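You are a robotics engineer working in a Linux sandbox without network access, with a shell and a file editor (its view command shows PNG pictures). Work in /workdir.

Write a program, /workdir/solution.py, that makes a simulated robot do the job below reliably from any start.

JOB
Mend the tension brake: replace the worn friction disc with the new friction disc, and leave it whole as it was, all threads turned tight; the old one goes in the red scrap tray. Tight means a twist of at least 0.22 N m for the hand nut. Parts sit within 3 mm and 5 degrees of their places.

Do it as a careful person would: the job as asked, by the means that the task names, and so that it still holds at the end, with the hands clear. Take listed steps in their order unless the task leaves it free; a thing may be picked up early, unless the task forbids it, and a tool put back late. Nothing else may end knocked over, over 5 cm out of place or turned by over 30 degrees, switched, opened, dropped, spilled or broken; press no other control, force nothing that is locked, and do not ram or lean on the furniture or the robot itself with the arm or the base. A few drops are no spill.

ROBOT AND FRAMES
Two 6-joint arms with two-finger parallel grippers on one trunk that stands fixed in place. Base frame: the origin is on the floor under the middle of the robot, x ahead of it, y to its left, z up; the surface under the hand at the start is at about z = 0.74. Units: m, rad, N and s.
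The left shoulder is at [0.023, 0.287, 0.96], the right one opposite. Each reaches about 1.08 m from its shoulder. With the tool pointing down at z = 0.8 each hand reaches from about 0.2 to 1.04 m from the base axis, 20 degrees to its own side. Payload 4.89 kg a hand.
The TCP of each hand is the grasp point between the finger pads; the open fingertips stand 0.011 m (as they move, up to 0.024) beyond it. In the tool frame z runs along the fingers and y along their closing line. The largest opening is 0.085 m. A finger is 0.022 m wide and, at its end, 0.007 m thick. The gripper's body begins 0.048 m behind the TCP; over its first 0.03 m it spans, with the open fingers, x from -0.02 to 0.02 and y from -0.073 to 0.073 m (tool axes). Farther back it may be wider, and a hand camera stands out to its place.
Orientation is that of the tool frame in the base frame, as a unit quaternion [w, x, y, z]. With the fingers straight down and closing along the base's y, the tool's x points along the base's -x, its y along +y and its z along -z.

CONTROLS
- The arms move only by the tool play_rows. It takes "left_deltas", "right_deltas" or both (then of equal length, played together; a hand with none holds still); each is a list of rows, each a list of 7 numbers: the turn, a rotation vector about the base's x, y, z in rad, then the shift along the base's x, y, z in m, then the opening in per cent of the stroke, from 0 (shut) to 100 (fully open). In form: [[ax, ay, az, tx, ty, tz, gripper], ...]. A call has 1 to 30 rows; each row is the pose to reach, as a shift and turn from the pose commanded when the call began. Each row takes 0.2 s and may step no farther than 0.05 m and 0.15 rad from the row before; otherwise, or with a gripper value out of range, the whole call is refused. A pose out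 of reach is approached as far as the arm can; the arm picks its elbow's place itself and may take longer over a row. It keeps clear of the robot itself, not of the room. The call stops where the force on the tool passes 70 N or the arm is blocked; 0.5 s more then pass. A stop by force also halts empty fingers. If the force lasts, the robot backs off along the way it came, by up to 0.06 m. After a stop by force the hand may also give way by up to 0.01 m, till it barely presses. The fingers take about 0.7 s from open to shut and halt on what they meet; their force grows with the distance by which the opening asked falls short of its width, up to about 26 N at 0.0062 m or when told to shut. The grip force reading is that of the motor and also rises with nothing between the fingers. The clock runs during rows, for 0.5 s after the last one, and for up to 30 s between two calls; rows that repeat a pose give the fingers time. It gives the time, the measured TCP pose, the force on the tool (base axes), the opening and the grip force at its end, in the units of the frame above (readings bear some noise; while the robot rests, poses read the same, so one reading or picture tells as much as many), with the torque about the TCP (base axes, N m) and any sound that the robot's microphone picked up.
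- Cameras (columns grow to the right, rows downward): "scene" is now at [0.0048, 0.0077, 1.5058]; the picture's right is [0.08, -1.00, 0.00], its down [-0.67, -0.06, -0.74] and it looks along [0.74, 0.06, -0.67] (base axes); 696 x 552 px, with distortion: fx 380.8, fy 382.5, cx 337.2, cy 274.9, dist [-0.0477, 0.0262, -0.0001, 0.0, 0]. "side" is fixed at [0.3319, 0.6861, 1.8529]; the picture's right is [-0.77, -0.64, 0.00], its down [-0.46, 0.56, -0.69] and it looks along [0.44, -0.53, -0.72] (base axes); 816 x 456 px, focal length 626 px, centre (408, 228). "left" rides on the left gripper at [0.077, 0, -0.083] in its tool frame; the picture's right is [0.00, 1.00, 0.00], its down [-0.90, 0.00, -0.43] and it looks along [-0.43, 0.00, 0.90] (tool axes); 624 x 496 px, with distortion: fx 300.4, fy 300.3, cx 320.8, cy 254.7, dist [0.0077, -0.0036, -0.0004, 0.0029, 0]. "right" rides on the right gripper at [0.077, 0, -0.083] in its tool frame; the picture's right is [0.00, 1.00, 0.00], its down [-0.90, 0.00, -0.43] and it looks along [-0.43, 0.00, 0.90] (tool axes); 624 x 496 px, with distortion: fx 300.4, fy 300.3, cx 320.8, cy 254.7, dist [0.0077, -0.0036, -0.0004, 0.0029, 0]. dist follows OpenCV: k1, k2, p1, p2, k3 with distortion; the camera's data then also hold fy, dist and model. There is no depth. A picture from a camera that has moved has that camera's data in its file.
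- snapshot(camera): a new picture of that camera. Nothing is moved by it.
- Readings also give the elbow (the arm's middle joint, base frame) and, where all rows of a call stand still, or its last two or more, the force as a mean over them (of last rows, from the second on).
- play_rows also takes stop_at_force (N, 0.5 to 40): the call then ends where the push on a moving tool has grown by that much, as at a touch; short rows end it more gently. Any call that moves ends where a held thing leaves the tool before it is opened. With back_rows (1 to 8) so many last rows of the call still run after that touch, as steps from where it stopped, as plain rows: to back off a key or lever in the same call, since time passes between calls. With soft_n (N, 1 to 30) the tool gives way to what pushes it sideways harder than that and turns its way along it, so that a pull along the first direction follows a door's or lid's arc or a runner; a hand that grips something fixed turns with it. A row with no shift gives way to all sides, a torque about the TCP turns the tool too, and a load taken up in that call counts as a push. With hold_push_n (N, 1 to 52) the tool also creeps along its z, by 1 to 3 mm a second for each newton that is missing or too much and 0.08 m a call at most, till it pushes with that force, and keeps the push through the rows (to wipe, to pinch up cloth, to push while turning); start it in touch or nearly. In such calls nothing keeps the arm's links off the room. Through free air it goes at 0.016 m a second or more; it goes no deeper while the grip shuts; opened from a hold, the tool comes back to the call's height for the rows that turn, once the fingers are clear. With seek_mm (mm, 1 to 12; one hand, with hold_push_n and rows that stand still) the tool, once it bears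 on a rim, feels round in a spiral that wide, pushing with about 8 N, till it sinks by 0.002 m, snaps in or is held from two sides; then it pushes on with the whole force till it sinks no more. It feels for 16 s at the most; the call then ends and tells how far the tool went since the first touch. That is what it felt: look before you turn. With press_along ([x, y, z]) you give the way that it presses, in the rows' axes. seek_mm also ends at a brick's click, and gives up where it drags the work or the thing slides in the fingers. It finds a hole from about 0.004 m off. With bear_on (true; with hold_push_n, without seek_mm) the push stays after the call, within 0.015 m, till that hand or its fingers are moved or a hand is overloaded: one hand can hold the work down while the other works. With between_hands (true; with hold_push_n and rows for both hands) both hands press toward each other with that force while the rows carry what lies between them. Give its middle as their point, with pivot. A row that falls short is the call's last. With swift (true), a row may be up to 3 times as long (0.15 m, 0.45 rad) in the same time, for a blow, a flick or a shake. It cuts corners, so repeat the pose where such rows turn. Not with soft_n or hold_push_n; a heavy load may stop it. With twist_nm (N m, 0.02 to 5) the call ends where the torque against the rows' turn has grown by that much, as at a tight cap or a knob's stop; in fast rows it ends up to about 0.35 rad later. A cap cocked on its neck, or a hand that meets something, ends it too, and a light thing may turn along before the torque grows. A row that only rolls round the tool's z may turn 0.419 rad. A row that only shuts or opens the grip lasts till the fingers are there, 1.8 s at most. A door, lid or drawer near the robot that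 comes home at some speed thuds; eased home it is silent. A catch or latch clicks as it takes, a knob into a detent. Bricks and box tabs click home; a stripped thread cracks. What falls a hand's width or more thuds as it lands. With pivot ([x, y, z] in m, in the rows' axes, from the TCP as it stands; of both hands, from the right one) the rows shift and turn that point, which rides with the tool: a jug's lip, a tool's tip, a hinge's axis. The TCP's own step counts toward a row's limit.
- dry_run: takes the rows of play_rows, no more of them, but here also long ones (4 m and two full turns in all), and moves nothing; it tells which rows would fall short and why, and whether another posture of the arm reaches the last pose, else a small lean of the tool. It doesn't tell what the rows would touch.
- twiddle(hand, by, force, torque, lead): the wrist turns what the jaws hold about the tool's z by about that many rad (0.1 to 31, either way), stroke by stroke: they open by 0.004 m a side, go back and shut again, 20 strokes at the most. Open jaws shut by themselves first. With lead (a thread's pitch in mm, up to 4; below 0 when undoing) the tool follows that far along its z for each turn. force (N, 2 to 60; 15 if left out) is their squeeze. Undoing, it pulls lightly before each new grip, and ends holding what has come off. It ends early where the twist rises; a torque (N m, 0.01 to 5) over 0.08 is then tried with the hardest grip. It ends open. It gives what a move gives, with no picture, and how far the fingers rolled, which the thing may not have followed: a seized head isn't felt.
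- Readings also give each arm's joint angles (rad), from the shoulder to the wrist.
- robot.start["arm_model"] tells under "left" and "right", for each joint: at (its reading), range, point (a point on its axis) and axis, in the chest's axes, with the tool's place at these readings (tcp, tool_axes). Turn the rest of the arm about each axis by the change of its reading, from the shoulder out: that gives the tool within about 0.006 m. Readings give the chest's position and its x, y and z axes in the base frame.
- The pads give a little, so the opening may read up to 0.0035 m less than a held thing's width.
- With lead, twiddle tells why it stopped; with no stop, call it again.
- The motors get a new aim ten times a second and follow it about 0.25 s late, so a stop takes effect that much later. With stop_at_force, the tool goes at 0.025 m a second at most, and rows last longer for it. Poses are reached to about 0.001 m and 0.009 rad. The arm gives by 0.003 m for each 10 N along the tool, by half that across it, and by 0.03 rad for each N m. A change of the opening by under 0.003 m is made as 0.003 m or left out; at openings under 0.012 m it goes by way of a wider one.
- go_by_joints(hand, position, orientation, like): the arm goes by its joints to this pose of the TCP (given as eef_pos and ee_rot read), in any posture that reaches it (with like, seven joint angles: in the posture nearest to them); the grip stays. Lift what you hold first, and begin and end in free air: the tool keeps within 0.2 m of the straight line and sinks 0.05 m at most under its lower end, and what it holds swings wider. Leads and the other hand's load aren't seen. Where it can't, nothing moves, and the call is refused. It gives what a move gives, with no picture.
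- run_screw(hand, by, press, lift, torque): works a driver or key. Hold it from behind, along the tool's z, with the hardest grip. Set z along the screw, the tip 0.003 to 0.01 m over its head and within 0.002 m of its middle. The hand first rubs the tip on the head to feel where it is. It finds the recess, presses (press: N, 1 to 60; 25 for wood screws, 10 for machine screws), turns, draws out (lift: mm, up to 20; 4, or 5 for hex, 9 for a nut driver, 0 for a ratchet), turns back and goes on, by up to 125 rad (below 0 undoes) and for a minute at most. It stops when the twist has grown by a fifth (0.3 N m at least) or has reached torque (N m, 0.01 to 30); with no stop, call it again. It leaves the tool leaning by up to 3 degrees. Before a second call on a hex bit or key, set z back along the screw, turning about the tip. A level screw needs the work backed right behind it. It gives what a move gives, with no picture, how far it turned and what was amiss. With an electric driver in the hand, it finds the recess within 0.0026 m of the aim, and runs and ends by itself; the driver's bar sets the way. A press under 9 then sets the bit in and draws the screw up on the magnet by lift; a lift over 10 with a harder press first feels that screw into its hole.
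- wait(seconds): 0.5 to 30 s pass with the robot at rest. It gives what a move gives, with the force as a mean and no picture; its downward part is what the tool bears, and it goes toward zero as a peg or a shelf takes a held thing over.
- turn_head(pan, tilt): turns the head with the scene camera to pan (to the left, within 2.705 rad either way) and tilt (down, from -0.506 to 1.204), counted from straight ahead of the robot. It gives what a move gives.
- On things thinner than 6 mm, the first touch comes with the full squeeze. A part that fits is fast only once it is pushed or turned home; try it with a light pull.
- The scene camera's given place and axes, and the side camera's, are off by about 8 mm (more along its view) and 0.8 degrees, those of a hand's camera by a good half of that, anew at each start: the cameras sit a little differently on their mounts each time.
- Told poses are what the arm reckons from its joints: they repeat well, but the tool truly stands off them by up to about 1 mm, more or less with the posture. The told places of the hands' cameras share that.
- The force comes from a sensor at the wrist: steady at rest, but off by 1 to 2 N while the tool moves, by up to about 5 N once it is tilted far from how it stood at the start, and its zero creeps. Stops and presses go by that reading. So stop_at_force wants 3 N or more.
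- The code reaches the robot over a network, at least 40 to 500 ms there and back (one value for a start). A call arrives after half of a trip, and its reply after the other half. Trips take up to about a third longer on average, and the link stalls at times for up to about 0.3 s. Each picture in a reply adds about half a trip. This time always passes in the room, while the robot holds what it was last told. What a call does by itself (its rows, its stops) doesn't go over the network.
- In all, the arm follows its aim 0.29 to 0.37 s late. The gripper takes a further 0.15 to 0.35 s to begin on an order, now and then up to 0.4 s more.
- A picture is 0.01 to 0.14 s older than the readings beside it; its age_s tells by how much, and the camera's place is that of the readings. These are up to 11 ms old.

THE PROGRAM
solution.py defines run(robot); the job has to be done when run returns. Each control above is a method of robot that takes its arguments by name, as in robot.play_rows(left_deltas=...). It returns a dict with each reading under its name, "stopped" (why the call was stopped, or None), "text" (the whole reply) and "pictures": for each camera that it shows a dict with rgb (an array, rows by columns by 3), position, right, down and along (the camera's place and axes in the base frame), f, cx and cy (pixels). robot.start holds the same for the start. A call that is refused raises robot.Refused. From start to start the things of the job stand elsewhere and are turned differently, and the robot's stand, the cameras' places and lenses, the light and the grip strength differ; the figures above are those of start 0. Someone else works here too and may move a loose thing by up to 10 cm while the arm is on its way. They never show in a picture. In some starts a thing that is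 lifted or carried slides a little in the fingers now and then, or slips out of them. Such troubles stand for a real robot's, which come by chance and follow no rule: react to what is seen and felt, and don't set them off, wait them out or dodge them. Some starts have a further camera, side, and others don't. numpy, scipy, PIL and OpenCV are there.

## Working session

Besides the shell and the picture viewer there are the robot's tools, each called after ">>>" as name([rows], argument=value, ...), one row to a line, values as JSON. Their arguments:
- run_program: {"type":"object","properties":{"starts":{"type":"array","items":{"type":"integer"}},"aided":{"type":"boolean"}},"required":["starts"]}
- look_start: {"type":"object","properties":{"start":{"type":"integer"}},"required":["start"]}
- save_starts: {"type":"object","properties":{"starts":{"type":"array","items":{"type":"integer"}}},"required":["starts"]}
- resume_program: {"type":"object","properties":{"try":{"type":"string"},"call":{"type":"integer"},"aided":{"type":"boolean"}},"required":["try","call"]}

Start 0 reads:
time_s: 0.0
left_eef_pos: [0.5409, 0.1455, 1.1659]
left_ee_rot: [-0.001, 0.001, 1.0, -0.001]
left_contact_force: [0.0, -0.3, -0.1]
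left_wrist_torque: [0.04, 0.0, 0.0]
left_finger_gap: 0.0852
left_grasp_force: 0.0
left_joint angles: [0.274, 0.108, 0.0, 1.398, 1.506, 1.569, 0.272]
left_elbow: [0.1021, 0.401, 1.382]
right_eef_pos: [0.4927, -0.2676, 1.1483]
right_ee_rot: [0.001, 0.0, 1.0, 0.0]
right_contact_force: [0.1, 0.0, -0.3]
right_wrist_torque: [0.0, 0.01, -0.01]
right_finger_gap: 0.0852
right_grasp_force: 0.1
right_joint angles: [0.042, -0.127, 0.0, 1.676, 1.55, 1.571, 0.042]
right_elbow: [0.006, -0.415, 1.3819]
chest position: [-0.0001, 0.0002, 0.9601]
chest axes: [[1.0, 0.0, 0.0], [0.0, 1.0, 0.0], [0.0, 0.0, 1.0]]
head pan, tilt: [0.084, 0.738]
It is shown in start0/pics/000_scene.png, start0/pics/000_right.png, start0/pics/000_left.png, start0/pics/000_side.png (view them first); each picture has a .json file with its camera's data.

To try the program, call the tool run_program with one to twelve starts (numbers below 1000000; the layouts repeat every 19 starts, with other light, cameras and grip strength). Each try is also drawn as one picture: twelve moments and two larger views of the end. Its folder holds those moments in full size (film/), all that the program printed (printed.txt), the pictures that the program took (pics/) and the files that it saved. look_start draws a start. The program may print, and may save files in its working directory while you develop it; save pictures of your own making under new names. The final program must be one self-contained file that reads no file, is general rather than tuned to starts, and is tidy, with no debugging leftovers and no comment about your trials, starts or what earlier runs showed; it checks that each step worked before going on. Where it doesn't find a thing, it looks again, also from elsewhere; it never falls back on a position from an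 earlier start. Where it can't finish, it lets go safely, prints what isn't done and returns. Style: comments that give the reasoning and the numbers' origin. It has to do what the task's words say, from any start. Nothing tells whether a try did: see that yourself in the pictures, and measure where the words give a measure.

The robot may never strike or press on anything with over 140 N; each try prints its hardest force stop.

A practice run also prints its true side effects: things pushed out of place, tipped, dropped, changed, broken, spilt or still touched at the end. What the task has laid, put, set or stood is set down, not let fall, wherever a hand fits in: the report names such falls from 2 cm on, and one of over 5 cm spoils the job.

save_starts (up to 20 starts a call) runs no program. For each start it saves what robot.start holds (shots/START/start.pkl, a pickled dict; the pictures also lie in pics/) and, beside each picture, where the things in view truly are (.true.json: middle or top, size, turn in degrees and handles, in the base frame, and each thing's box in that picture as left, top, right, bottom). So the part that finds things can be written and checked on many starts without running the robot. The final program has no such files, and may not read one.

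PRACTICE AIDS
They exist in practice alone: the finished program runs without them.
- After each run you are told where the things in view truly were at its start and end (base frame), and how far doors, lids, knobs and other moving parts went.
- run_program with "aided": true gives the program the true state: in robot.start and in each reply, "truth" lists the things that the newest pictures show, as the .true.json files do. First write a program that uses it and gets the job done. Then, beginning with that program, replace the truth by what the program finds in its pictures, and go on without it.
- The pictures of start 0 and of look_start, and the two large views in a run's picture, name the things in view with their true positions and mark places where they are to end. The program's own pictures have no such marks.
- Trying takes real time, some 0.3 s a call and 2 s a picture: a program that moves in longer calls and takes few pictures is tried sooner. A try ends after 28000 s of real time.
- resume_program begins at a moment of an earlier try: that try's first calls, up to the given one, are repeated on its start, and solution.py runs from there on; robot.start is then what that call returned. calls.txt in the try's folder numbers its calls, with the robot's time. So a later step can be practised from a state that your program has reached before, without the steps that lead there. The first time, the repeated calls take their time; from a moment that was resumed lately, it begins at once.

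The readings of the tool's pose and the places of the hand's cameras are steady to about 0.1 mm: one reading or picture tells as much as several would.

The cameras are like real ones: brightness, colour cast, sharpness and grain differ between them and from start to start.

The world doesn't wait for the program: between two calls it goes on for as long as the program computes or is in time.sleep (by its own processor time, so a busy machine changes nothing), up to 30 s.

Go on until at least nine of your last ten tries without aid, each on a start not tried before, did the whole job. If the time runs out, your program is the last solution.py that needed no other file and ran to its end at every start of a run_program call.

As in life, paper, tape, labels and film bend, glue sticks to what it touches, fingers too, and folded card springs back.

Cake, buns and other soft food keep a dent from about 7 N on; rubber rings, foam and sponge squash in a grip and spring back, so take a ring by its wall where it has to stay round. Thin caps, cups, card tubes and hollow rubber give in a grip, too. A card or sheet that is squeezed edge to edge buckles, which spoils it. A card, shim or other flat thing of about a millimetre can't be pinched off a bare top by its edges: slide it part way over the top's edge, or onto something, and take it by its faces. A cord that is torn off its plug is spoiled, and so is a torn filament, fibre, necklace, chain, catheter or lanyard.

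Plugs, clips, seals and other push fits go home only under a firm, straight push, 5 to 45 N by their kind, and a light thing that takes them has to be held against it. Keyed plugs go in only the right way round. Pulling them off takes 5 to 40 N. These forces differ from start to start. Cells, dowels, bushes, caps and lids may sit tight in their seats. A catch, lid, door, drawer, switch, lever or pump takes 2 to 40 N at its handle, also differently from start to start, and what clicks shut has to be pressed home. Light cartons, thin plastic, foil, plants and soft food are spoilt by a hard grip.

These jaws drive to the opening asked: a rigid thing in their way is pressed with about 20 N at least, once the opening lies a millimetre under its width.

```bash
cd /workdir; ls -laR . | head -60; cat start0/pics/*.json; nproc; free -g; python3 -c "import cv2, scipy, numpy; print(cv2.__version__, scipy.__version__, numpy.__version__)"
```

```text
.:
total 16
drwxr-xr-x  4 agent agent 4096 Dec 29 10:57 .
drwxr-xr-x 22 root  root  4096 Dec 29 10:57 ..
drwxr-xr-x  2 agent agent 4096 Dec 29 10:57 pics
drwxr-xr-x  3 agent agent 4096 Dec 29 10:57 start0

./pics:
total 8
drwxr-xr-x 2 agent agent 4096 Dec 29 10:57 .
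drwxr-xr-x 4 agent agent 4096 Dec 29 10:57 ..

./start0:
total 12
drwxr-xr-x 3 agent agent 4096 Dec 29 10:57 .
drwxr-xr-x 4 agent agent 4096 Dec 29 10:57 ..
drwxr-xr-x 2 agent agent 4096 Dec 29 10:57 pics

./start0/pics:
total 1832
drwxr-xr-x 2 agent agent   4096 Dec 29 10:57 .
drwxr-xr-x 3 agent agent   4096 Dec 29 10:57 ..
-rw-r--r-- 1 agent agent    274 Jan  1  1970 000_left.json
-rw-r--r-- 1 agent agent 363337 Jan  1  1970 000_left.png
-rw-r--r-- 1 agent agent    273 Jan  1  1970 000_right.json
-rw-r--r-- 1 agent agent 408633 Jan  1  1970 000_right.png
-rw-r--r-- 1 agent agent    274 Jan  1  1970 000_scene.json
-rw-r--r-- 1 agent agent 485483 Jan  1  1970 000_scene.png
-rw-r--r-- 1 agent agent    196 Jan  1  1970 000_side.json
-rw-r--r-- 1 agent agent 587904 Jan  1  1970 000_side.png
{"position": [0.4644, 0.1446, 1.2484], "right": [0.0006, 1.0, -0.002], "down": [0.9029, 0.0003, 0.4299], "along": [0.4299, -0.0021, -0.9029], "f": 300.4, "cx": 320.8, "cy": 254.7, "fy": 300.3, "dist": [0.0077, -0.0036, -0.0004, 0.0029, 0], "model": "radial", "age_s": 0.051}{"position": [0.4168, -0.2674, 1.2316], "right": [-0.0012, 1.0, 0.0002], "down": [0.9019, 0.001, 0.4319], "along": [0.4319, 0.0007, -0.9019], "f": 300.4, "cx": 320.8, "cy": 254.7, "fy": 300.3, "dist": [0.0077, -0.0036, -0.0004, 0.0029, 0], "model": "radial", "age_s": 0.04}{"position": [0.0048, 0.0077, 1.5058], "right": [0.0835, -0.9965, 0.0], "down": [-0.6708, -0.0562, -0.7395], "along": [0.7369, 0.0617, -0.6732], "f": 380.8, "cx": 337.2, "cy": 274.9, "fy": 382.5, "dist": [-0.0477, 0.0262, -0.0001, 0.0, 0], "model": "radial", "age_s": 0.048}{"position": [0.3319, 0.6861, 1.8529], "right": [-0.7717, -0.636, 0.0], "down": [-0.459, 0.557, -0.6922], "along": [0.4402, -0.5341, -0.7217], "f": 626.4, "cx": 408.0, "cy": 228.0,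 "age_s": 0.026}2
               total        used        free      shared  buff/cache   available
Mem:               3           0           3           0           0           3
Swap:              0           0           0
4.12.0 1.16.1 2.3.5
```

View /workdir/start0/pics/000_scene.png

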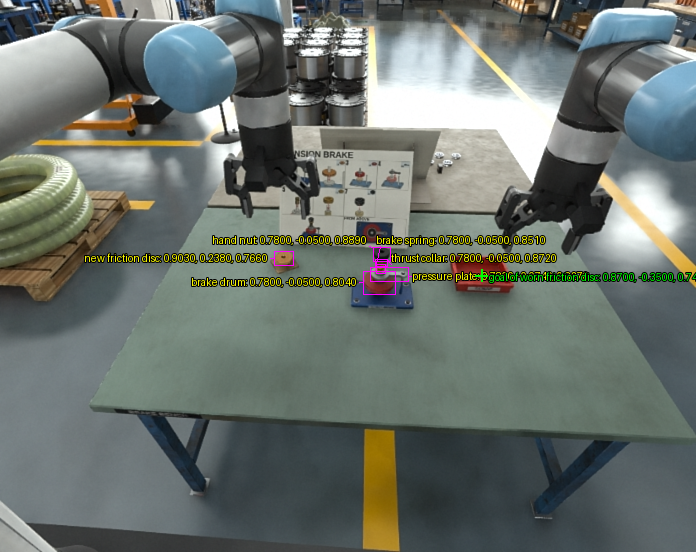

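View /workdir/start0/pics/000_right.png

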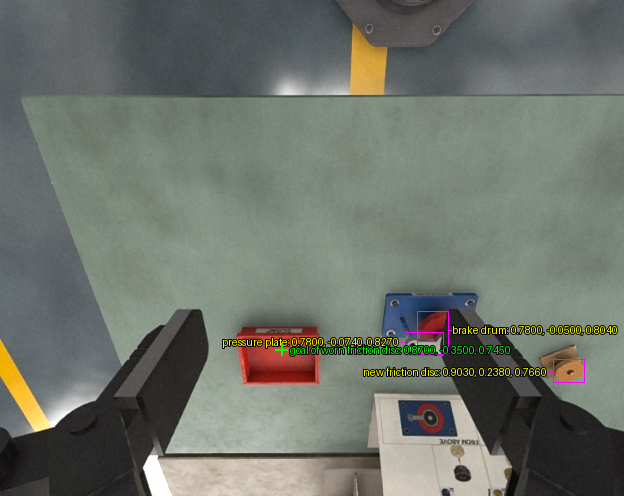

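View /workdir/start0/pics/000_left.png

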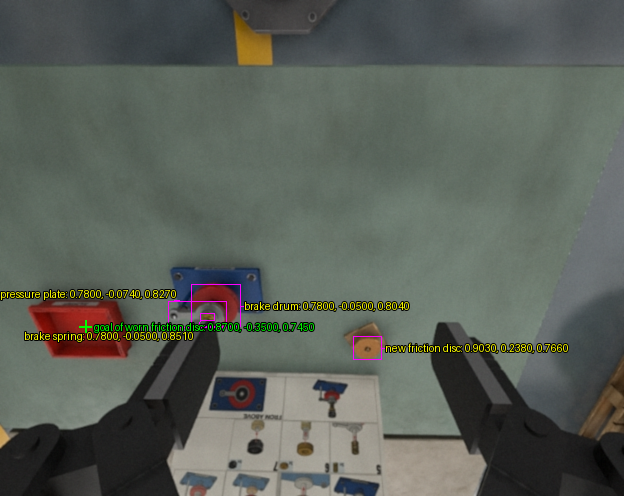

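View /workdir/start0/pics/000_side.png

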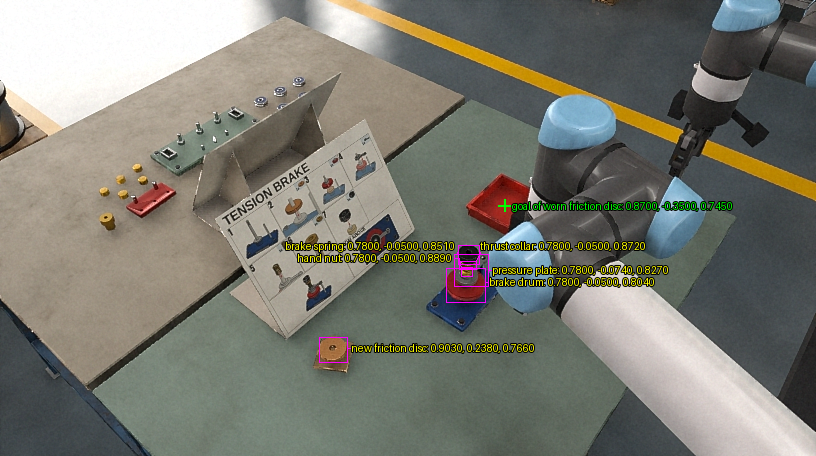

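>>> save_starts(starts=[0,1,2,3,4,5,6,7,8,9,10,11,12,13,14,15,16,17,18])

```text
shots/0: start.pkl, pics/000_scene.true.json, pics/000_right.true.json, pics/000_left.true.json, pics/000_side.true.json
shots/1: start.pkl, pics/000_scene.true.json, pics/000_right.true.json, pics/000_left.true.json, pics/000_side.true.json
shots/2: start.pkl, pics/000_scene.true.json, pics/000_right.true.json, pics/000_left.true.json, pics/000_side.true.json
shots/3: start.pkl, pics/000_scene.true.json, pics/000_right.true.json, pics/000_left.true.json, pics/000_side.true.json
shots/4: start.pkl, pics/000_scene.true.json, pics/000_right.true.json, pics/000_left.true.json, pics/000_side.true.json
shots/5: start.pkl, pics/000_scene.true.json, pics/000_right.true.json, pics/000_left.true.json, pics/000_side.true.json
shots/6: start.pkl, pics/000_scene.true.json, pics/000_right.true.json, pics/000_left.true.json, pics/000_side.true.json
shots/7: start.pkl, pics/000_scene.true.json, pics/000_right.true.json, pics/000_left.true.json, pics/000_side.true.json
shots/8: start.pkl, pics/000_scene.true.json, pics/000_right.true.json, pics/000_left.true.json, pics/000_side.true.json
shots/9: start.pkl, pics/000_scene.true.json, pics/000_right.true.json, pics/000_left.true.json, pics/000_side.true.json
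shots/10: start.pkl, pics/000_scene.true.json, pics/000_right.true.json, pics/000_left.true.json, pics/000_side.true.json
shots/11: start.pkl, pics/000_scene.true.json, pics/000_right.true.json, pics/000_left.true.json, pics/000_side.true.json
shots/12: start.pkl, pics/000_scene.true.json, pics/000_right.true.json, pics/000_left.true.json, pics/000_side.true.json
shots/13: start.pkl, pics/000_scene.true.json, pics/000_right.true.json, pics/000_left.true.json, pics/000_side.true.json
shots/14: start.pkl, pics/000_scene.true.json, pics/000_right.true.json, pics/000_left.true.json, pics/000_side.true.json
shots/15: start.pkl, pics/000_scene.true.json, pics/000_right.true.json, pics/000_left.true.json, pics/000_side.true.json
shots/16: start.pkl, pics/000_scene.true.json, pics/000_right.true.json, pics/000_left.true.json, pics/000_side.true.json
shots/17: start.pkl, pics/000_scene.true.json, pics/000_right.true.json, pics/000_left.true.json, pics/000_side.true.json
shots/18: start.pkl, pics/000_scene.true.json, pics/000_right.true.json, pics/000_left.true.json, pics/000_side.true.json
```

```bash
cd /workdir; ls -R shots/0 shots/1; for f in shots/0/pics/*.true.json; do echo $f; cat $f; echo; done; python3 -c "
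import pickle
d=pickle.load(open('shots/0/start.pkl','rb'))
for k,v in d.items():
    if k=='pictures':
        for c,p in v.items(): print(c,{a:(b.shape if a=='rgb' else b) for a,b in p.items()})
    else: print(k,repr(v))
"
```

```text
shots/0:
pics
start.pkl

shots/0/pics:
000_left.json
000_left.png
000_left.true.json
000_right.json
000_right.png
000_right.true.json
000_scene.json
000_scene.png
000_scene.true.json
000_side.json
000_side.png
000_side.true.json

shots/1:
pics
start.pkl

shots/1/pics:
000_left.json
000_left.png
000_left.true.json
000_right.json
000_right.png
000_right.true.json
000_scene.json
000_scene.png
000_scene.true.json
000_side.json
000_side.png
000_side.true.json
shots/0/pics/000_left.true.json
{"time_s": 0.0, "things": [{"name": "new friction disc", "centre": [0.903, 0.238, 0.766], "size": [0.056, 0.056, 0.009], "yaw": 31.0, "tilt": 0, "foot_top_z": [0.762, 0.771], "box": [353, 336, 381, 359]}, {"name": "brake drum", "centre": [0.78, -0.05, 0.804], "size": [0.084, 0.084, 0.03], "yaw": -90.0, "tilt": 0, "foot_top_z": [0.789, 0.819], "box": [191, 284, 240, 326]}, {"name": "pressure plate", "centre": [0.78, -0.074, 0.827], "size": [0.098, 0.05, 0.016], "yaw": -90.0, "tilt": 0, "foot_top_z": [0.819, 0.835], "box": [168, 301, 226, 327]}, {"name": "brake spring", "centre": [0.78, -0.05, 0.851], "size": [0.022, 0.022, 0.032], "yaw": -90.0, "tilt": 0, "foot_top_z": [0.835, 0.867], "box": [200, 313, 214, 320]}, {"name": "thrust collar", "centre": [0.78, -0.05, 0.872], "size": [0.034, 0.034, 0.011], "yaw": -90.0, "tilt": 0, "foot_top_z": [0.867, 0.878]}, {"name": "hand nut", "centre": [0.78, -0.05, 0.889], "size": [0.041, 0.041, 0.022], "yaw": -90.0, "tilt": 0, "foot_top_z": [0.878, 0.9]}, {"name": "red scrap tray", "top": [0.87, -0.35, 0.745], "size": [0.138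, 0.108], "yaw": -90.0}]}
shots/0/pics/000_right.true.json
{"time_s": 0.0, "things": [{"name": "new friction disc", "centre": [0.903, 0.238, 0.766], "size": [0.056, 0.056, 0.009], "yaw": 31.0, "tilt": 0, "foot_top_z": [0.762, 0.771], "box": [553, 359, 584, 382]}, {"name": "brake drum", "centre": [0.78, -0.05, 0.804], "size": [0.084, 0.084, 0.03], "yaw": -90.0, "tilt": 0, "foot_top_z": [0.789, 0.819], "box": [417, 311, 448, 354]}, {"name": "pressure plate", "centre": [0.78, -0.074, 0.827], "size": [0.098, 0.05, 0.016], "yaw": -90.0, "tilt": 0, "foot_top_z": [0.819, 0.835], "box": [405, 332, 443, 355]}, {"name": "brake spring", "centre": [0.78, -0.05, 0.851], "size": [0.022, 0.022, 0.032], "yaw": -90.0, "tilt": 0, "foot_top_z": [0.835, 0.867]}, {"name": "thrust collar", "centre": [0.78, -0.05, 0.872], "size": [0.034, 0.034, 0.011], "yaw": -90.0, "tilt": 0, "foot_top_z": [0.867, 0.878]}, {"name": "hand nut", "centre": [0.78, -0.05, 0.889], "size": [0.041, 0.041, 0.022], "yaw": -90.0, "tilt": 0, "foot_top_z": [0.878, 0.9]}, {"name": "red scrap tray", "top": [0.87, -0.35, 0.745], "size": [0.138, 0.108], "yaw": -90.0}]}
shots/0/pics/000_scene.true.json
{"time_s": 0.0, "things": [{"name": "new friction disc", "centre": [0.903, 0.238, 0.766], "size": [0.056, 0.056, 0.009], "yaw": 31.0, "tilt": 0, "foot_top_z": [0.762, 0.771], "box": [274, 251, 293, 265]}, {"name": "brake drum", "centre": [0.78, -0.05, 0.804], "size": [0.084, 0.084, 0.03], "yaw": -90.0, "tilt": 0, "foot_top_z": [0.789, 0.819], "box": [363, 271, 395, 294]}, {"name": "pressure plate", "centre": [0.78, -0.074, 0.827], "size": [0.098, 0.05, 0.016], "yaw": -90.0, "tilt": 0, "foot_top_z": [0.819, 0.835], "box": [370, 267, 408, 281]}, {"name": "brake spring", "centre": [0.78, -0.05, 0.851], "size": [0.022, 0.022, 0.032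], "yaw": -90.0, "tilt": 0, "foot_top_z": [0.835, 0.867], "box": [376, 264, 385, 273]}, {"name": "thrust collar", "centre": [0.78, -0.05, 0.872], "size": [0.034, 0.034, 0.011], "yaw": -90.0, "tilt": 0, "foot_top_z": [0.867, 0.878], "box": [375, 259, 387, 266]}, {"name": "hand nut", "centre": [0.78, -0.05, 0.889], "size": [0.041, 0.041, 0.022], "yaw": -90.0, "tilt": 0, "foot_top_z": [0.878, 0.9], "box": [373, 247, 390, 261]}, {"name": "red scrap tray", "top": [0.87, -0.35, 0.745], "size": [0.138, 0.108], "yaw": -90.0}]}
shots/0/pics/000_side.true.json
{"time_s": 0.0, "things": [{"name": "new friction disc", "centre": [0.903, 0.238, 0.766], "size": [0.056, 0.056, 0.009], "yaw": 31.0, "tilt": 0, "foot_top_z": [0.762, 0.771], "box": [319, 337, 347, 362]}, {"name": "brake drum", "centre": [0.78, -0.05, 0.804], "size": [0.084, 0.084, 0.03], "yaw": -90.0, "tilt": 0, "foot_top_z": [0.789, 0.819], "box": [446, 268, 485, 302]}, {"name": "pressure plate", "centre": [0.78, -0.074, 0.827], "size": [0.098, 0.05, 0.016], "yaw": -90.0, "tilt": 0, "foot_top_z": [0.819, 0.835], "box": [454, 254, 488, 286]}, {"name": "brake spring", "centre": [0.78, -0.05, 0.851], "size": [0.022, 0.022, 0.032], "yaw": -90.0, "tilt": 0, "foot_top_z": [0.835, 0.867], "box": [461, 267, 472, 276]}, {"name": "thrust collar", "centre": [0.78, -0.05, 0.872], "size": [0.034, 0.034, 0.011], "yaw": -90.0, "tilt": 0, "foot_top_z": [0.867, 0.878], "box": [459, 261, 476, 269]}, {"name": "hand nut", "centre": [0.78, -0.05, 0.889], "size": [0.041, 0.041, 0.022], "yaw": -90.0, "tilt": 0, "foot_top_z": [0.878, 0.9], "box": [458, 245, 479, 264]}, {"name": "red scrap tray", "top": [0.87, -0.35, 0.745], "size": [0.138, 0.108], "yaw": -90.0}]}
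stopped None
text 'time_s: 0.0\nleft_eef_pos: [0.5409, 0.1455, 1.1659]\nleft_ee_rot: [-0.001, 0.001, 1.0, -0.001]\nleft_contact_force: [0.0, -0.3, -0.1]\nleft_wrist_torque: [0.04, 0.0, 0.0]\nleft_finger_gap: 0.0852\nleft_grasp_force: 0.0\nleft_joint angles: [0.274, 0.108, 0.0, 1.398, 1.506, 1.569, 0.272]\nleft_elbow: [0.1021, 0.401, 1.382]\nright_eef_pos: [0.4927, -0.2676, 1.1483]\nright_ee_rot: [0.001, 0.0, 1.0, 0.0]\nright_contact_force: [0.1, 0.0, -0.3]\nright_wrist_torque: [0.0, 0.01, -0.01]\nright_finger_gap: 0.0852\nright_grasp_force: 0.1\nright_joint angles: [0.042, -0.127, 0.0, 1.676, 1.55, 1.571, 0.042]\nright_elbow: [0.006, -0.415, 1.3819]\nchest position: [-0.0001, 0.0002, 0.9601]\nchest axes: [[1.0, 0.0, 0.0], [0.0, 1.0, 0.0], [0.0, 0.0, 1.0]]\nhead pan, tilt: [0.084, 0.738]'
time_s 0.0
left_eef_pos [0.5409, 0.1455, 1.1659]
left_ee_rot [-0.001, 0.001, 1.0, -0.001]
left_contact_force [0.0, -0.3, -0.1]
left_wrist_torque [0.04, 0.0, 0.0]
left_finger_gap 0.0852
left_grasp_force 0.0
left_joint angles [0.274, 0.108, 0.0, 1.398, 1.506, 1.569, 0.272]
left_elbow [0.1021, 0.401, 1.382]
right_eef_pos [0.4927, -0.2676, 1.1483]
right_ee_rot [0.001, 0.0, 1.0, 0.0]
right_contact_force [0.1, 0.0, -0.3]
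right_wrist_torque [0.0, 0.01, -0.01]
right_finger_gap 0.0852
right_grasp_force 0.1
right_joint angles [0.042, -0.127, 0.0, 1.676, 1.55, 1.571, 0.042]
right_elbow [0.006, -0.415, 1.3819]
chest position [-0.0001, 0.0002, 0.9601]
chest axes [[1.0, 0.0, 0.0], [0.0, 1.0, 0.0], [0.0, 0.0, 1.0]]
head pan, tilt [0.084, 0.738]
scene {'position': array([0.0048, 0.0077, 1.5058]), 'right': array([ 0.0835, -0.9965,  0.    ]), 'down': array([-0.6708, -0.0562, -0.7395]), 'along': array([ 0.7369,  0.0617, -0.6732]), 'f': 380.8, 'cx': 337.2, 'cy': 274.9, 'fy': 382.5, 'dist': array([-0.0477,  0.0262, -0.0001,  0.    ,  0.    ]), 'model': 'radial', 'age_s': 0.048, 'rgb': (552, 696, 3)}
right {'position': array([ 0.4168, -0.2674,  1.2316]), 'right': array([-1.2e-03,  1.0e+00,  2.0e-04]), 'down': array([0.9019, 0.001 , 0.4319]), 'along': array([ 4.319e-01,  7.000e-04, -9.019e-01]), 'f': 300.4, 'cx': 320.8, 'cy': 254.7, 'fy': 300.3, 'dist': array([ 0.0077, -0.0036, -0.0004,  0.0029,  0.    ]), 'model': 'radial', 'age_s': 0.04, 'rgb': (496, 624, 3)}
left {'position': array([0.4644, 0.1446, 1.2484]), 'right': array([ 6.e-04,  1.e+00, -2.e-03]), 'down': array([9.029e-01, 3.000e-04, 4.299e-01]), 'along': array([ 0.4299, -0.0021, -0.9029]), 'f': 300.4, 'cx': 320.8, 'cy': 254.7, 'fy': 300.3, 'dist': array([ 0.0077, -0.0036, -0.0004,  0.0029,  0.    ]), 'model': 'radial', 'age_s': 0.051, 'rgb': (496, 624, 3)}
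side {'position': array([0.3319, 0.6861, 1.8529]), 'right': array([-0.7717, -0.636 ,  0.    ]), 'down': array([-0.459 ,  0.557 , -0.6922]), 'along': array([ 0.4402, -0.5341, -0.7217]), 'f': 626.4, 'cx': 408.0, 'cy': 228.0, 'age_s': 0.026, 'rgb': (456, 816, 3)}
arm_model {'left': {'at': [0.27349, 0.10856, 0.00017, 1.39783, 1.50587, 1.5694, 0.27262], 'range': [[-2.96706, 2.96706], [-1.65806, 1.95477], [0.0, 0.0], [0.03491, 2.86234], [-1.15192, 4.76475], [-2.96706, 2.96706], [-3.05433, 3.05433]], 'point': [[0.06, 0.42, 0.0], [0.0227, 0.2871, 0.0], [0.0227, 0.2871, 0.0], [0.1024, 0.4008, 0.4225], [0.4791, 0.2951, 0.4477], [0.4448, 0.1729, 0.4477], [0.541, 0.1457, 0.3477]], 'axis': [[0.0, 0.0, -1.0], [0.2702, 0.9628, 0.0], [0.0, 0.0, 0.0], [0.2702, 0.9628, 0.0], [-0.2702, -0.9628, 0.0], [0.9628, -0.2702, -0.0005], [0.0009, 0.0012, 1.0]], 'slides': [False, False, False, False, False, False, False], 'tcp': [0.5408, 0.1456, 0.2056], 'tool_axes': [[-1.0, 0.001, 0.0009], [0.001, 1.0, -0.0012], [-0.0009, -0.0012, -1.0]]}, 'right': {'at': [0.04206, -0.12689, 0.0, 1.67569, 1.55073, 1.5701, 0.04119], 'range': [[-2.96706, 2.96706], [-1.65806, 1.95477], [0.0, 0.0], [0.03491, 2.86234], [-1.15192, 4.76475], [-2.96706, 2.96706], [-3.05433, 3.05433]], 'point': [[0.06, -0.42, 0.0], [0.0542, -0.2821, 0.0], [0.0542, -0.2821, 0.0], [0.006, -0.4153, 0.4216], [0.3976, -0.3988, 0.4302], [0.3922, -0.2719, 0.4302], [0.4923, -0.2676, 0.3304]], 'axis': [[0.0, 0.0, 1.0], [-0.042, 0.9991, 0.0], [0.0, 0.0, 0.0], [-0.042, 0.9991, 0.0], [0.042, -0.9991, 0.0], [-0.9991, -0.042, -0.0018], [0.0018, 0.0008, -1.0]], 'slides': [False, False, False, False, False, False, False], 'tcp': [0.4926, -0.2675, 0.1883], 'tool_axes': [[-1.0, -0.0007, -0.0018], [-0.0008, 1.0, 0.0008], [0.0018, 0.0008, -1.0]]}}
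```

```bash
cd /workdir; cat > summ.py <<'E'
import pickle,json,glob
import numpy as np
for s in range(19):
    d=pickle.load(open(f'shots/{s}/start.pkl','rb'))
    t=json.load(open(f'shots/{s}/pics/000_scene.true.json'))['things']
    print('---',s,list(d['pictures']),d['left_eef_pos'],d['right_eef_pos'],d['chest position'],d['head pan, tilt'], [ (c,p['rgb'].shape,p['f']) for c,p in d['pictures'].items()])
    for x in t:
        print('    ',x['name'],x.get('centre',x.get('top')),x['size'],x['yaw'],x.get('foot_top_z'))
E
python3 summ.py
```

```text
--- 0 ['scene', 'right', 'left', 'side'] [0.5409, 0.1455, 1.1659] [0.4927, -0.2676, 1.1483] [-0.0001, 0.0002, 0.9601] [0.084, 0.738] [('scene', (552, 696, 3), 380.8), ('right', (496, 624, 3), 300.4), ('left', (496, 624, 3), 300.4), ('side', (456, 816, 3), 626.4)]
     new friction disc [0.903, 0.238, 0.766] [0.056, 0.056, 0.009] 31.0 [0.762, 0.771]
     brake drum [0.78, -0.05, 0.804] [0.084, 0.084, 0.03] -90.0 [0.789, 0.819]
     pressure plate [0.78, -0.074, 0.827] [0.098, 0.05, 0.016] -90.0 [0.819, 0.835]
     brake spring [0.78, -0.05, 0.851] [0.022, 0.022, 0.032] -90.0 [0.835, 0.867]
     thrust collar [0.78, -0.05, 0.872] [0.034, 0.034, 0.011] -90.0 [0.867, 0.878]
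     hand nut [0.78, -0.05, 0.889] [0.041, 0.041, 0.022] -90.0 [0.878, 0.9]
     red scrap tray [0.87, -0.35, 0.745] [0.138, 0.108] -90.0 None
--- 1 ['scene', 'right', 'left', 'side'] [0.574, 0.379, 1.1604] [0.5988, -0.167, 1.1119] [0.0, -0.0001, 0.9602] [0.047, 0.489] [('scene', (552, 696, 3), 285.1), ('right', (496, 624, 3), 300.4), ('left', (496, 624, 3), 300.4), ('side', (456, 816, 3), 571.3)]
     new friction disc [0.942, 0.38, 0.766] [0.056, 0.056, 0.009] -39.0 [0.762, 0.771]
     brake drum [0.83, 0.1, 0.804] [0.084, 0.084, 0.03] -90.0 [0.789, 0.819]
     pressure plate [0.83, 0.076, 0.827] [0.098, 0.05, 0.016] -90.0 [0.819, 0.835]
     brake spring [0.83, 0.1, 0.851] [0.022, 0.022, 0.032] -90.0 [0.835, 0.867]
     thrust collar [0.83, 0.1, 0.872] [0.034, 0.034, 0.011] -90.0 [0.867, 0.878]
     hand nut [0.83, 0.1, 0.889] [0.041, 0.041, 0.022] -90.0 [0.878, 0.9]
     red scrap tray [0.92, -0.2, 0.745] [0.138, 0.108] -90.0 None
--- 2 ['scene', 'right', 'left', 'side'] [0.6466, 0.4787, 1.1033] [0.5473, -0.1205, 1.1495] [0.0001, 0.0, 0.96] [0.084, 0.614] [('scene', (552, 696, 3), 367.1), ('right', (496, 624, 3), 300.4), ('left', (496, 624, 3), 300.4), ('side', (456, 816, 3), 530.1)]
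     new friction disc [0.848, 0.423, 0.766] [0.056, 0.056, 0.009] 28.0 [0.762, 0.771]
     brake drum [0.88, 0.15, 0.804] [0.084, 0.084, 0.03] -90.0 [0.789, 0.819]
     pressure plate [0.88, 0.126, 0.827] [0.098, 0.05, 0.016] -90.0 [0.819, 0.835]
     brake spring [0.88, 0.15, 0.851] [0.022, 0.022, 0.032] -90.0 [0.835, 0.867]
     thrust collar [0.88, 0.15, 0.872] [0.034, 0.034, 0.011] -90.0 [0.867, 0.878]
     hand nut [0.88, 0.15, 0.889] [0.041, 0.041, 0.022] -90.0 [0.878, 0.9]
     red scrap tray [0.97, -0.15, 0.745] [0.138, 0.108] -90.0 None
     disc peg [0.848, 0.423, 0.758] [0.07, 0.07, 0.036] -62.0 [0.74, 0.776]
--- 3 ['scene', 'right', 'left', 'side'] [0.5292, 0.1846, 1.1143] [0.5027, -0.2477, 1.139] [0.0001, 0.0, 0.96] [-0.152, 0.557] [('scene', (552, 696, 3), 336.1), ('right', (496, 624, 3), 300.4), ('left', (496, 624, 3), 300.4), ('side', (456, 816, 3), 626.4)]
     new friction disc [0.755, 0.201, 0.766] [0.056, 0.056, 0.009] -16.0 [0.762, 0.771]
     brake drum [0.78, 0.05, 0.804] [0.084, 0.084, 0.03] -90.0 [0.789, 0.819]
     pressure plate [0.78, 0.026, 0.827] [0.098, 0.05, 0.016] -90.0 [0.819, 0.835]
     brake spring [0.78, 0.05, 0.851] [0.022, 0.022, 0.032] -90.0 [0.835, 0.867]
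     thrust collar [0.78, 0.05, 0.872] [0.034, 0.034, 0.011] -90.0 [0.867, 0.878]
     hand nut [0.78, 0.05, 0.889] [0.041, 0.041, 0.022] -90.0 [0.878, 0.9]
     red scrap tray [0.87, -0.25, 0.745] [0.138, 0.108] -90.0 None
     disc peg [0.755, 0.201, 0.758] [0.07, 0.07, 0.036] -106.0 [0.74, 0.776]
--- 4 ['scene', 'right', 'left', 'side'] [0.518, 0.2156, 1.1531] [0.5423, -0.1427, 1.0977] [-0.0002, -0.0001, 0.96] [0.0, 0.733] [('scene', (552, 696, 3), 283.2), ('right', (496, 624, 3), 300.4), ('left', (496, 624, 3), 300.4), ('side', (456, 816, 3), 626.4)]
     new friction disc [0.731, 0.309, 0.766] [0.056, 0.056, 0.009] -40.0 [0.762, 0.771]
     brake drum [0.78, 0.05, 0.804] [0.084, 0.084, 0.03] -90.0 [0.789, 0.819]
     pressure plate [0.78, 0.026, 0.827] [0.098, 0.05, 0.016] -90.0 [0.819, 0.835]
     brake spring [0.78, 0.05, 0.851] [0.022, 0.022, 0.032] -90.0 [0.835, 0.867]
     thrust collar [0.78, 0.05, 0.872] [0.034, 0.034, 0.011] -90.0 [0.867, 0.878]
     hand nut [0.78, 0.05, 0.889] [0.041, 0.041, 0.022] -90.0 [0.878, 0.9]
     red scrap tray [0.87, -0.25, 0.745] [0.138, 0.108] -90.0 None
--- 5 ['scene', 'right', 'left', 'side'] [0.5057, 0.242, 1.1548] [0.5865, -0.251, 1.1066] [0.0001, -0.0001, 0.9602] [-0.106, 0.756] [('scene', (552, 696, 3), 378.5), ('right', (496, 624, 3), 300.4), ('left', (496, 624, 3), 300.4), ('side', (456, 816, 3), 626.4)]
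     new friction disc [0.78, 0.164, 0.766] [0.056, 0.056, 0.009] 36.0 [0.762, 0.771]
     brake drum [0.78, 0.0, 0.804] [0.084, 0.084, 0.03] -90.0 [0.789, 0.819]
     pressure plate [0.78, -0.024, 0.827] [0.098, 0.05, 0.016] -90.0 [0.819, 0.835]
     brake spring [0.78, 0.0, 0.851] [0.022, 0.022, 0.032] -90.0 [0.835, 0.867]
     thrust collar [0.78, 0.0, 0.872] [0.034, 0.034, 0.011] -90.0 [0.867, 0.878]
     hand nut [0.78, 0.0, 0.889] [0.041, 0.041, 0.022] -90.0 [0.878, 0.9]
     red scrap tray [0.87, -0.3, 0.745] [0.138, 0.108] -90.0 None
--- 6 ['scene', 'right', 'left', 'side'] [0.5734, 0.2303, 1.1496] [0.4849, -0.2816, 1.143] [-0.0, -0.0, 0.9601] [-0.127, 0.579] [('scene', (552, 696, 3), 372.6), ('right', (496, 624, 3), 300.4), ('left', (496, 624, 3), 300.4), ('side', (456, 816, 3), 532.8)]
     new friction disc [0.88, 0.221, 0.766] [0.056, 0.056, 0.009] -18.0 [0.762, 0.771]
     brake drum [0.78, -0.05, 0.804] [0.084, 0.084, 0.03] -90.0 [0.789, 0.819]
     pressure plate [0.78, -0.074, 0.827] [0.098, 0.05, 0.016] -90.0 [0.819, 0.835]
     brake spring [0.78, -0.05, 0.851] [0.022, 0.022, 0.032] -90.0 [0.835, 0.867]
     thrust collar [0.78, -0.05, 0.872] [0.034, 0.034, 0.011] -90.0 [0.867, 0.878]
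     hand nut [0.78, -0.05, 0.889] [0.041, 0.041, 0.022] -90.0 [0.878, 0.9]
     red scrap tray [0.87, -0.35, 0.745] [0.138, 0.108] -90.0 None
--- 7 ['scene', 'right', 'left', 'side'] [0.6113, 0.4312, 1.0768] [0.5779, -0.1904, 1.0943] [-0.0, -0.0, 0.9599] [0.133, 0.646] [('scene', (552, 696, 3), 338.6), ('right', (496, 624, 3), 300.4), ('left', (496, 624, 3), 300.4), ('side', (456, 816, 3), 516.1)]
     new friction disc [0.902, 0.291, 0.766] [0.056, 0.056, 0.009] -14.0 [0.762, 0.771]
     brake drum [0.83, 0.15, 0.804] [0.084, 0.084, 0.03] -90.0 [0.789, 0.819]
     pressure plate [0.83, 0.126, 0.827] [0.098, 0.05, 0.016] -90.0 [0.819, 0.835]
     brake spring [0.83, 0.15, 0.851] [0.022, 0.022, 0.032] -90.0 [0.835, 0.867]
     thrust collar [0.83, 0.15, 0.872] [0.034, 0.034, 0.011] -90.0 [0.867, 0.878]
     hand nut [0.83, 0.15, 0.889] [0.041, 0.041, 0.022] -90.0 [0.878, 0.9]
     red scrap tray [0.92, -0.15, 0.745] [0.138, 0.108] -90.0 None
--- 8 ['scene', 'right', 'left', 'side'] [0.5161, 0.3522, 1.1705] [0.552, -0.0954, 1.0962] [0.0001, -0.0002, 0.9602] [0.15, 0.724] [('scene', (552, 696, 3), 318.9), ('right', (496, 624, 3), 300.4), ('left', (496, 624, 3), 300.4), ('side', (456, 816, 3), 626.4)]
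     new friction disc [0.755, 0.324, 0.766] [0.056, 0.056, 0.009] -5.0 [0.762, 0.771]
     brake drum [0.78, 0.15, 0.804] [0.084, 0.084, 0.03] -90.0 [0.789, 0.819]
     pressure plate [0.78, 0.126, 0.827] [0.098, 0.05, 0.016] -90.0 [0.819, 0.835]
     brake spring [0.78, 0.15, 0.851] [0.022, 0.022, 0.032] -90.0 [0.835, 0.867]
     thrust collar [0.78, 0.15, 0.872] [0.034, 0.034, 0.011] -90.0 [0.867, 0.878]
     hand nut [0.78, 0.15, 0.889] [0.041, 0.041, 0.022] -90.0 [0.878, 0.9]
     red scrap tray [0.87, -0.15, 0.745] [0.138, 0.108] -90.0 None
--- 9 ['scene', 'right', 'left', 'side'] [0.5244, 0.1979, 1.1717] [0.5011, -0.2503, 1.1126] [0.0001, 0.0, 0.9602] [-0.086, 0.721] [('scene', (552, 696, 3), 337.3), ('right', (496, 624, 3), 300.4), ('left', (496, 624, 3), 300.4), ('side', (456, 816, 3), 492.1)]
     new friction disc [0.8, 0.258, 0.766] [0.056, 0.056, 0.009] -34.0 [0.762, 0.771]
     brake drum [0.78, -0.05, 0.804] [0.084, 0.084, 0.03] -90.0 [0.789, 0.819]
     pressure plate [0.78, -0.074, 0.827] [0.098, 0.05, 0.016] -90.0 [0.819, 0.835]
     brake spring [0.78, -0.05, 0.851] [0.022, 0.022, 0.032] -90.0 [0.835, 0.867]
     thrust collar [0.78, -0.05, 0.872] [0.034, 0.034, 0.011] -90.0 [0.867, 0.878]
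     hand nut [0.78, -0.05, 0.889] [0.041, 0.041, 0.022] -90.0 [0.878, 0.9]
     red scrap tray [0.87, -0.35, 0.745] [0.138, 0.108] -90.0 None
--- 10 ['scene', 'right', 'left', 'side'] [0.5248, 0.197, 1.1712] [0.5054, -0.2414, 1.1556] [-0.0001, 0.0, 0.96] [-0.115, 0.733] [('scene', (552, 696, 3), 338.7), ('right', (496, 624, 3), 300.4), ('left', (496, 624, 3), 300.4), ('side', (456, 816, 3), 573.3)]
     new friction disc [0.833, 0.24, 0.766] [0.056, 0.056, 0.009] 21.0 [0.762, 0.771]
     brake drum [0.78, -0.05, 0.804] [0.084, 0.084, 0.03] -90.0 [0.789, 0.819]
     pressure plate [0.78, -0.074, 0.827] [0.098, 0.05, 0.016] -90.0 [0.819, 0.835]
     brake spring [0.78, -0.05, 0.851] [0.022, 0.022, 0.032] -90.0 [0.835, 0.867]
     thrust collar [0.78, -0.05, 0.872] [0.034, 0.034, 0.011] -90.0 [0.867, 0.878]
     hand nut [0.78, -0.05, 0.889] [0.041, 0.041, 0.022] -90.0 [0.878, 0.9]
     red scrap tray [0.87, -0.35, 0.745] [0.138, 0.108] -90.0 None
--- 11 ['scene', 'right', 'left', 'side'] [0.5111, 0.2303, 1.126] [0.534, -0.2749, 1.1159] [-0.0, -0.0001, 0.96] [-0.068, 0.632] [('scene', (552, 696, 3), 290.8), ('right', (496, 624, 3), 300.4), ('left', (496, 624, 3), 300.4), ('side', (456, 816, 3), 626.4)]
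     new friction disc [0.788, 0.291, 0.766] [0.056, 0.056, 0.009] -9.0 [0.762, 0.771]
     brake drum [0.78, 0.0, 0.804] [0.084, 0.084, 0.03] -90.0 [0.789, 0.819]
     pressure plate [0.78, -0.024, 0.827] [0.098, 0.05, 0.016] -90.0 [0.819, 0.835]
     brake spring [0.78, 0.0, 0.851] [0.022, 0.022, 0.032] -90.0 [0.835, 0.867]
     thrust collar [0.78, 0.0, 0.872] [0.034, 0.034, 0.011] -90.0 [0.867, 0.878]
     hand nut [0.78, 0.0, 0.889] [0.041, 0.041, 0.022] -90.0 [0.878, 0.9]
     red scrap tray [0.87, -0.3, 0.745] [0.138, 0.108] -90.0 None
--- 12 ['scene', 'right', 'left', 'side'] [0.5302, 0.182, 1.1281] [0.5282, -0.1869, 1.0961] [0.0001, 0.0, 0.96] [0.028, 0.726] [('scene', (552, 696, 3), 324.1), ('right', (496, 624, 3), 300.4), ('left', (496, 624, 3), 300.4), ('side', (456, 816, 3), 626.4)]
     new friction disc [0.81, 0.197, 0.766] [0.056, 0.056, 0.009] -8.0 [0.762, 0.771]
     brake drum [0.78, 0.05, 0.804] [0.084, 0.084, 0.03] -90.0 [0.789, 0.819]
     pressure plate [0.78, 0.026, 0.827] [0.098, 0.05, 0.016] -90.0 [0.819, 0.835]
     brake spring [0.78, 0.05, 0.851] [0.022, 0.022, 0.032] -90.0 [0.835, 0.867]
     thrust collar [0.78, 0.05, 0.872] [0.034, 0.034, 0.011] -90.0 [0.867, 0.878]
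     hand nut [0.78, 0.05, 0.889] [0.041, 0.041, 0.022] -90.0 [0.878, 0.9]
     red scrap tray [0.87, -0.25, 0.745] [0.138, 0.108] -90.0 None
--- 13 ['scene', 'right', 'left', 'side'] [0.4593, 0.1183, 1.1797] [0.616, -0.3859, 1.0802] [-0.0001, -0.0001, 0.96] [-0.049, 0.576] [('scene', (552, 696, 3), 366.8), ('right', (496, 624, 3), 300.4), ('left', (496, 624, 3), 300.4), ('side', (456, 816, 3), 626.4)]
     new friction disc [0.888, 0.159, 0.766] [0.056, 0.056, 0.009] -16.0 [0.762, 0.771]
     brake drum [0.78, -0.05, 0.804] [0.084, 0.084, 0.03] -90.0 [0.789, 0.819]
     pressure plate [0.78, -0.074, 0.827] [0.098, 0.05, 0.016] -90.0 [0.819, 0.835]
     brake spring [0.78, -0.05, 0.851] [0.022, 0.022, 0.032] -90.0 [0.835, 0.867]
     thrust collar [0.78, -0.05, 0.872] [0.034, 0.034, 0.011] -90.0 [0.867, 0.878]
     hand nut [0.78, -0.05, 0.889] [0.041, 0.041, 0.022] -90.0 [0.878, 0.9]
     red scrap tray [0.87, -0.35, 0.745] [0.138, 0.108] -90.0 None
     scrap tray [0.87, -0.35, 0.757] [0.15, 0.12, 0.035] -90.0 [0.74, 0.775]
--- 14 ['scene', 'right', 'left', 'side'] [0.4622, 0.1064, 1.1655] [0.5145, -0.2228, 1.148] [0.0001, 0.0, 0.9601] [0.044, 0.503] [('scene', (552, 696, 3), 276.3), ('right', (496, 624, 3), 300.4), ('left', (496, 624, 3), 300.4), ('side', (456, 816, 3), 487.7)]
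     new friction disc [0.769, 0.205, 0.766] [0.056, 0.056, 0.009] 16.0 [0.762, 0.771]
     brake drum [0.78, -0.05, 0.804] [0.084, 0.084, 0.03] -90.0 [0.789, 0.819]
     pressure plate [0.78, -0.074, 0.827] [0.098, 0.05, 0.016] -90.0 [0.819, 0.835]
     brake spring [0.78, -0.05, 0.851] [0.022, 0.022, 0.032] -90.0 [0.835, 0.867]
     thrust collar [0.78, -0.05, 0.872] [0.034, 0.034, 0.011] -90.0 [0.867, 0.878]
     hand nut [0.78, -0.05, 0.889] [0.041, 0.041, 0.022] -90.0 [0.878, 0.9]
     red scrap tray [0.87, -0.35, 0.745] [0.138, 0.108] -90.0 None
--- 15 ['scene', 'right', 'left', 'side'] [0.6148, 0.2481, 1.0761] [0.6024, -0.1953, 1.1136] [0.0002, -0.0001, 0.9598] [-0.148, 0.737] [('scene', (552, 696, 3), 369.9), ('right', (496, 624, 3), 300.4), ('left', (496, 624, 3), 300.4), ('side', (456, 816, 3), 498.0)]
     new friction disc [0.851, 0.307, 0.766] [0.056, 0.056, 0.009] -2.0 [0.762, 0.771]
     brake drum [0.78, 0.05, 0.804] [0.084, 0.084, 0.03] -90.0 [0.789, 0.819]
     pressure plate [0.78, 0.026, 0.827] [0.098, 0.05, 0.016] -90.0 [0.819, 0.835]
     brake spring [0.78, 0.05, 0.851] [0.022, 0.022, 0.032] -90.0 [0.835, 0.867]
     thrust collar [0.78, 0.05, 0.872] [0.034, 0.034, 0.011] -90.0 [0.867, 0.878]
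     hand nut [0.78, 0.05, 0.889] [0.041, 0.041, 0.022] -90.0 [0.878, 0.9]
     red scrap tray [0.87, -0.25, 0.745] [0.138, 0.108] -90.0 None
     disc peg [0.851, 0.307, 0.758] [0.07, 0.07, 0.036] -92.0 [0.74, 0.776]
--- 16 ['scene', 'right', 'left', 'side'] [0.5675, 0.2709, 1.1837] [0.5375, -0.1569, 1.1787] [0.0001, 0.0, 0.96] [-0.08, 0.59] [('scene', (552, 696, 3), 277.2), ('right', (496, 624, 3), 300.4), ('left', (496, 624, 3), 300.4), ('side', (456, 816, 3), 626.4)]
     new friction disc [0.933, 0.235, 0.766] [0.056, 0.056, 0.009] 31.0 [0.762, 0.771]
     brake drum [0.78, 0.05, 0.804] [0.084, 0.084, 0.03] -90.0 [0.789, 0.819]
     pressure plate [0.78, 0.026, 0.827] [0.098, 0.05, 0.016] -90.0 [0.819, 0.835]
     brake spring [0.78, 0.05, 0.851] [0.022, 0.022, 0.032] -90.0 [0.835, 0.867]
     thrust collar [0.78, 0.05, 0.872] [0.034, 0.034, 0.011] -90.0 [0.867, 0.878]
     hand nut [0.78, 0.05, 0.889] [0.041, 0.041, 0.022] -90.0 [0.878, 0.9]
     red scrap tray [0.87, -0.25, 0.745] [0.138, 0.108] -90.0 None
--- 17 ['scene', 'right', 'left', 'side'] [0.5211, 0.2067, 1.1692] [0.5539, -0.3067, 1.1557] [-0.0002, -0.0001, 0.96] [-0.096, 0.728] [('scene', (552, 696, 3), 291.5), ('right', (496, 624, 3), 300.4), ('left', (496, 624, 3), 300.4), ('side', (456, 816, 3), 528.4)]
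     new friction disc [0.791, 0.2, 0.766] [0.056, 0.056, 0.009] 4.0 [0.762, 0.771]
     brake drum [0.78, -0.05, 0.804] [0.084, 0.084, 0.03] -90.0 [0.789, 0.819]
     pressure plate [0.78, -0.074, 0.827] [0.098, 0.05, 0.016] -90.0 [0.819, 0.835]
     brake spring [0.78, -0.05, 0.851] [0.022, 0.022, 0.032] -90.0 [0.835, 0.867]
     thrust collar [0.78, -0.05, 0.872] [0.034, 0.034, 0.011] -90.0 [0.867, 0.878]
     hand nut [0.78, -0.05, 0.889] [0.041, 0.041, 0.022] -90.0 [0.878, 0.9]
     red scrap tray [0.87, -0.35, 0.745] [0.138, 0.108] -90.0 None
--- 18 ['scene', 'right', 'left', 'side'] [0.5275, 0.1891, 1.1067] [0.5396, -0.152, 1.1491] [-0.0001, -0.0, 0.96] [0.061, 0.726] [('scene', (552, 696, 3), 306.5), ('right', (496, 624, 3), 300.4), ('left', (496, 624, 3), 300.4), ('side', (456, 816, 3), 509.9)]
     new friction disc [0.745, 0.236, 0.766] [0.056, 0.056, 0.009] -37.0 [0.762, 0.771]
     brake drum [0.78, 0.05, 0.804] [0.084, 0.084, 0.03] -90.0 [0.789, 0.819]
     pressure plate [0.78, 0.026, 0.827] [0.098, 0.05, 0.016] -90.0 [0.819, 0.835]
     brake spring [0.78, 0.05, 0.851] [0.022, 0.022, 0.032] -90.0 [0.835, 0.867]
     thrust collar [0.78, 0.05, 0.872] [0.034, 0.034, 0.011] -90.0 [0.867, 0.878]
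     hand nut [0.78, 0.05, 0.889] [0.041, 0.041, 0.022] -90.0 [0.878, 0.9]
     red scrap tray [0.87, -0.25, 0.745] [0.138, 0.108] -90.0 None
     disc peg [0.745, 0.236, 0.758] [0.07, 0.07, 0.036] -127.0 [0.74, 0.776]
```

```bash
cd /workdir; mkdir -p v; python3 -c "
from PIL import Image
im=Image.new('RGB',(696*3,552*2))
for k,ss in enumerate([range(0,6),range(6,12),range(12,18)]):
    for i,s in enumerate(ss):
        im.paste(Image.open(f'shots/{s}/pics/000_scene.png'),(696*(i%3),552*(i//3)))
    im.save(f'v/scenes{k}.png')
a=Image.open('shots/0/pics/000_side.png').crop((200,100,560,400)).resize((1440,1200),Image.LANCZOS); a.save('v/side0.png')
"
```

```text
(no output)
```

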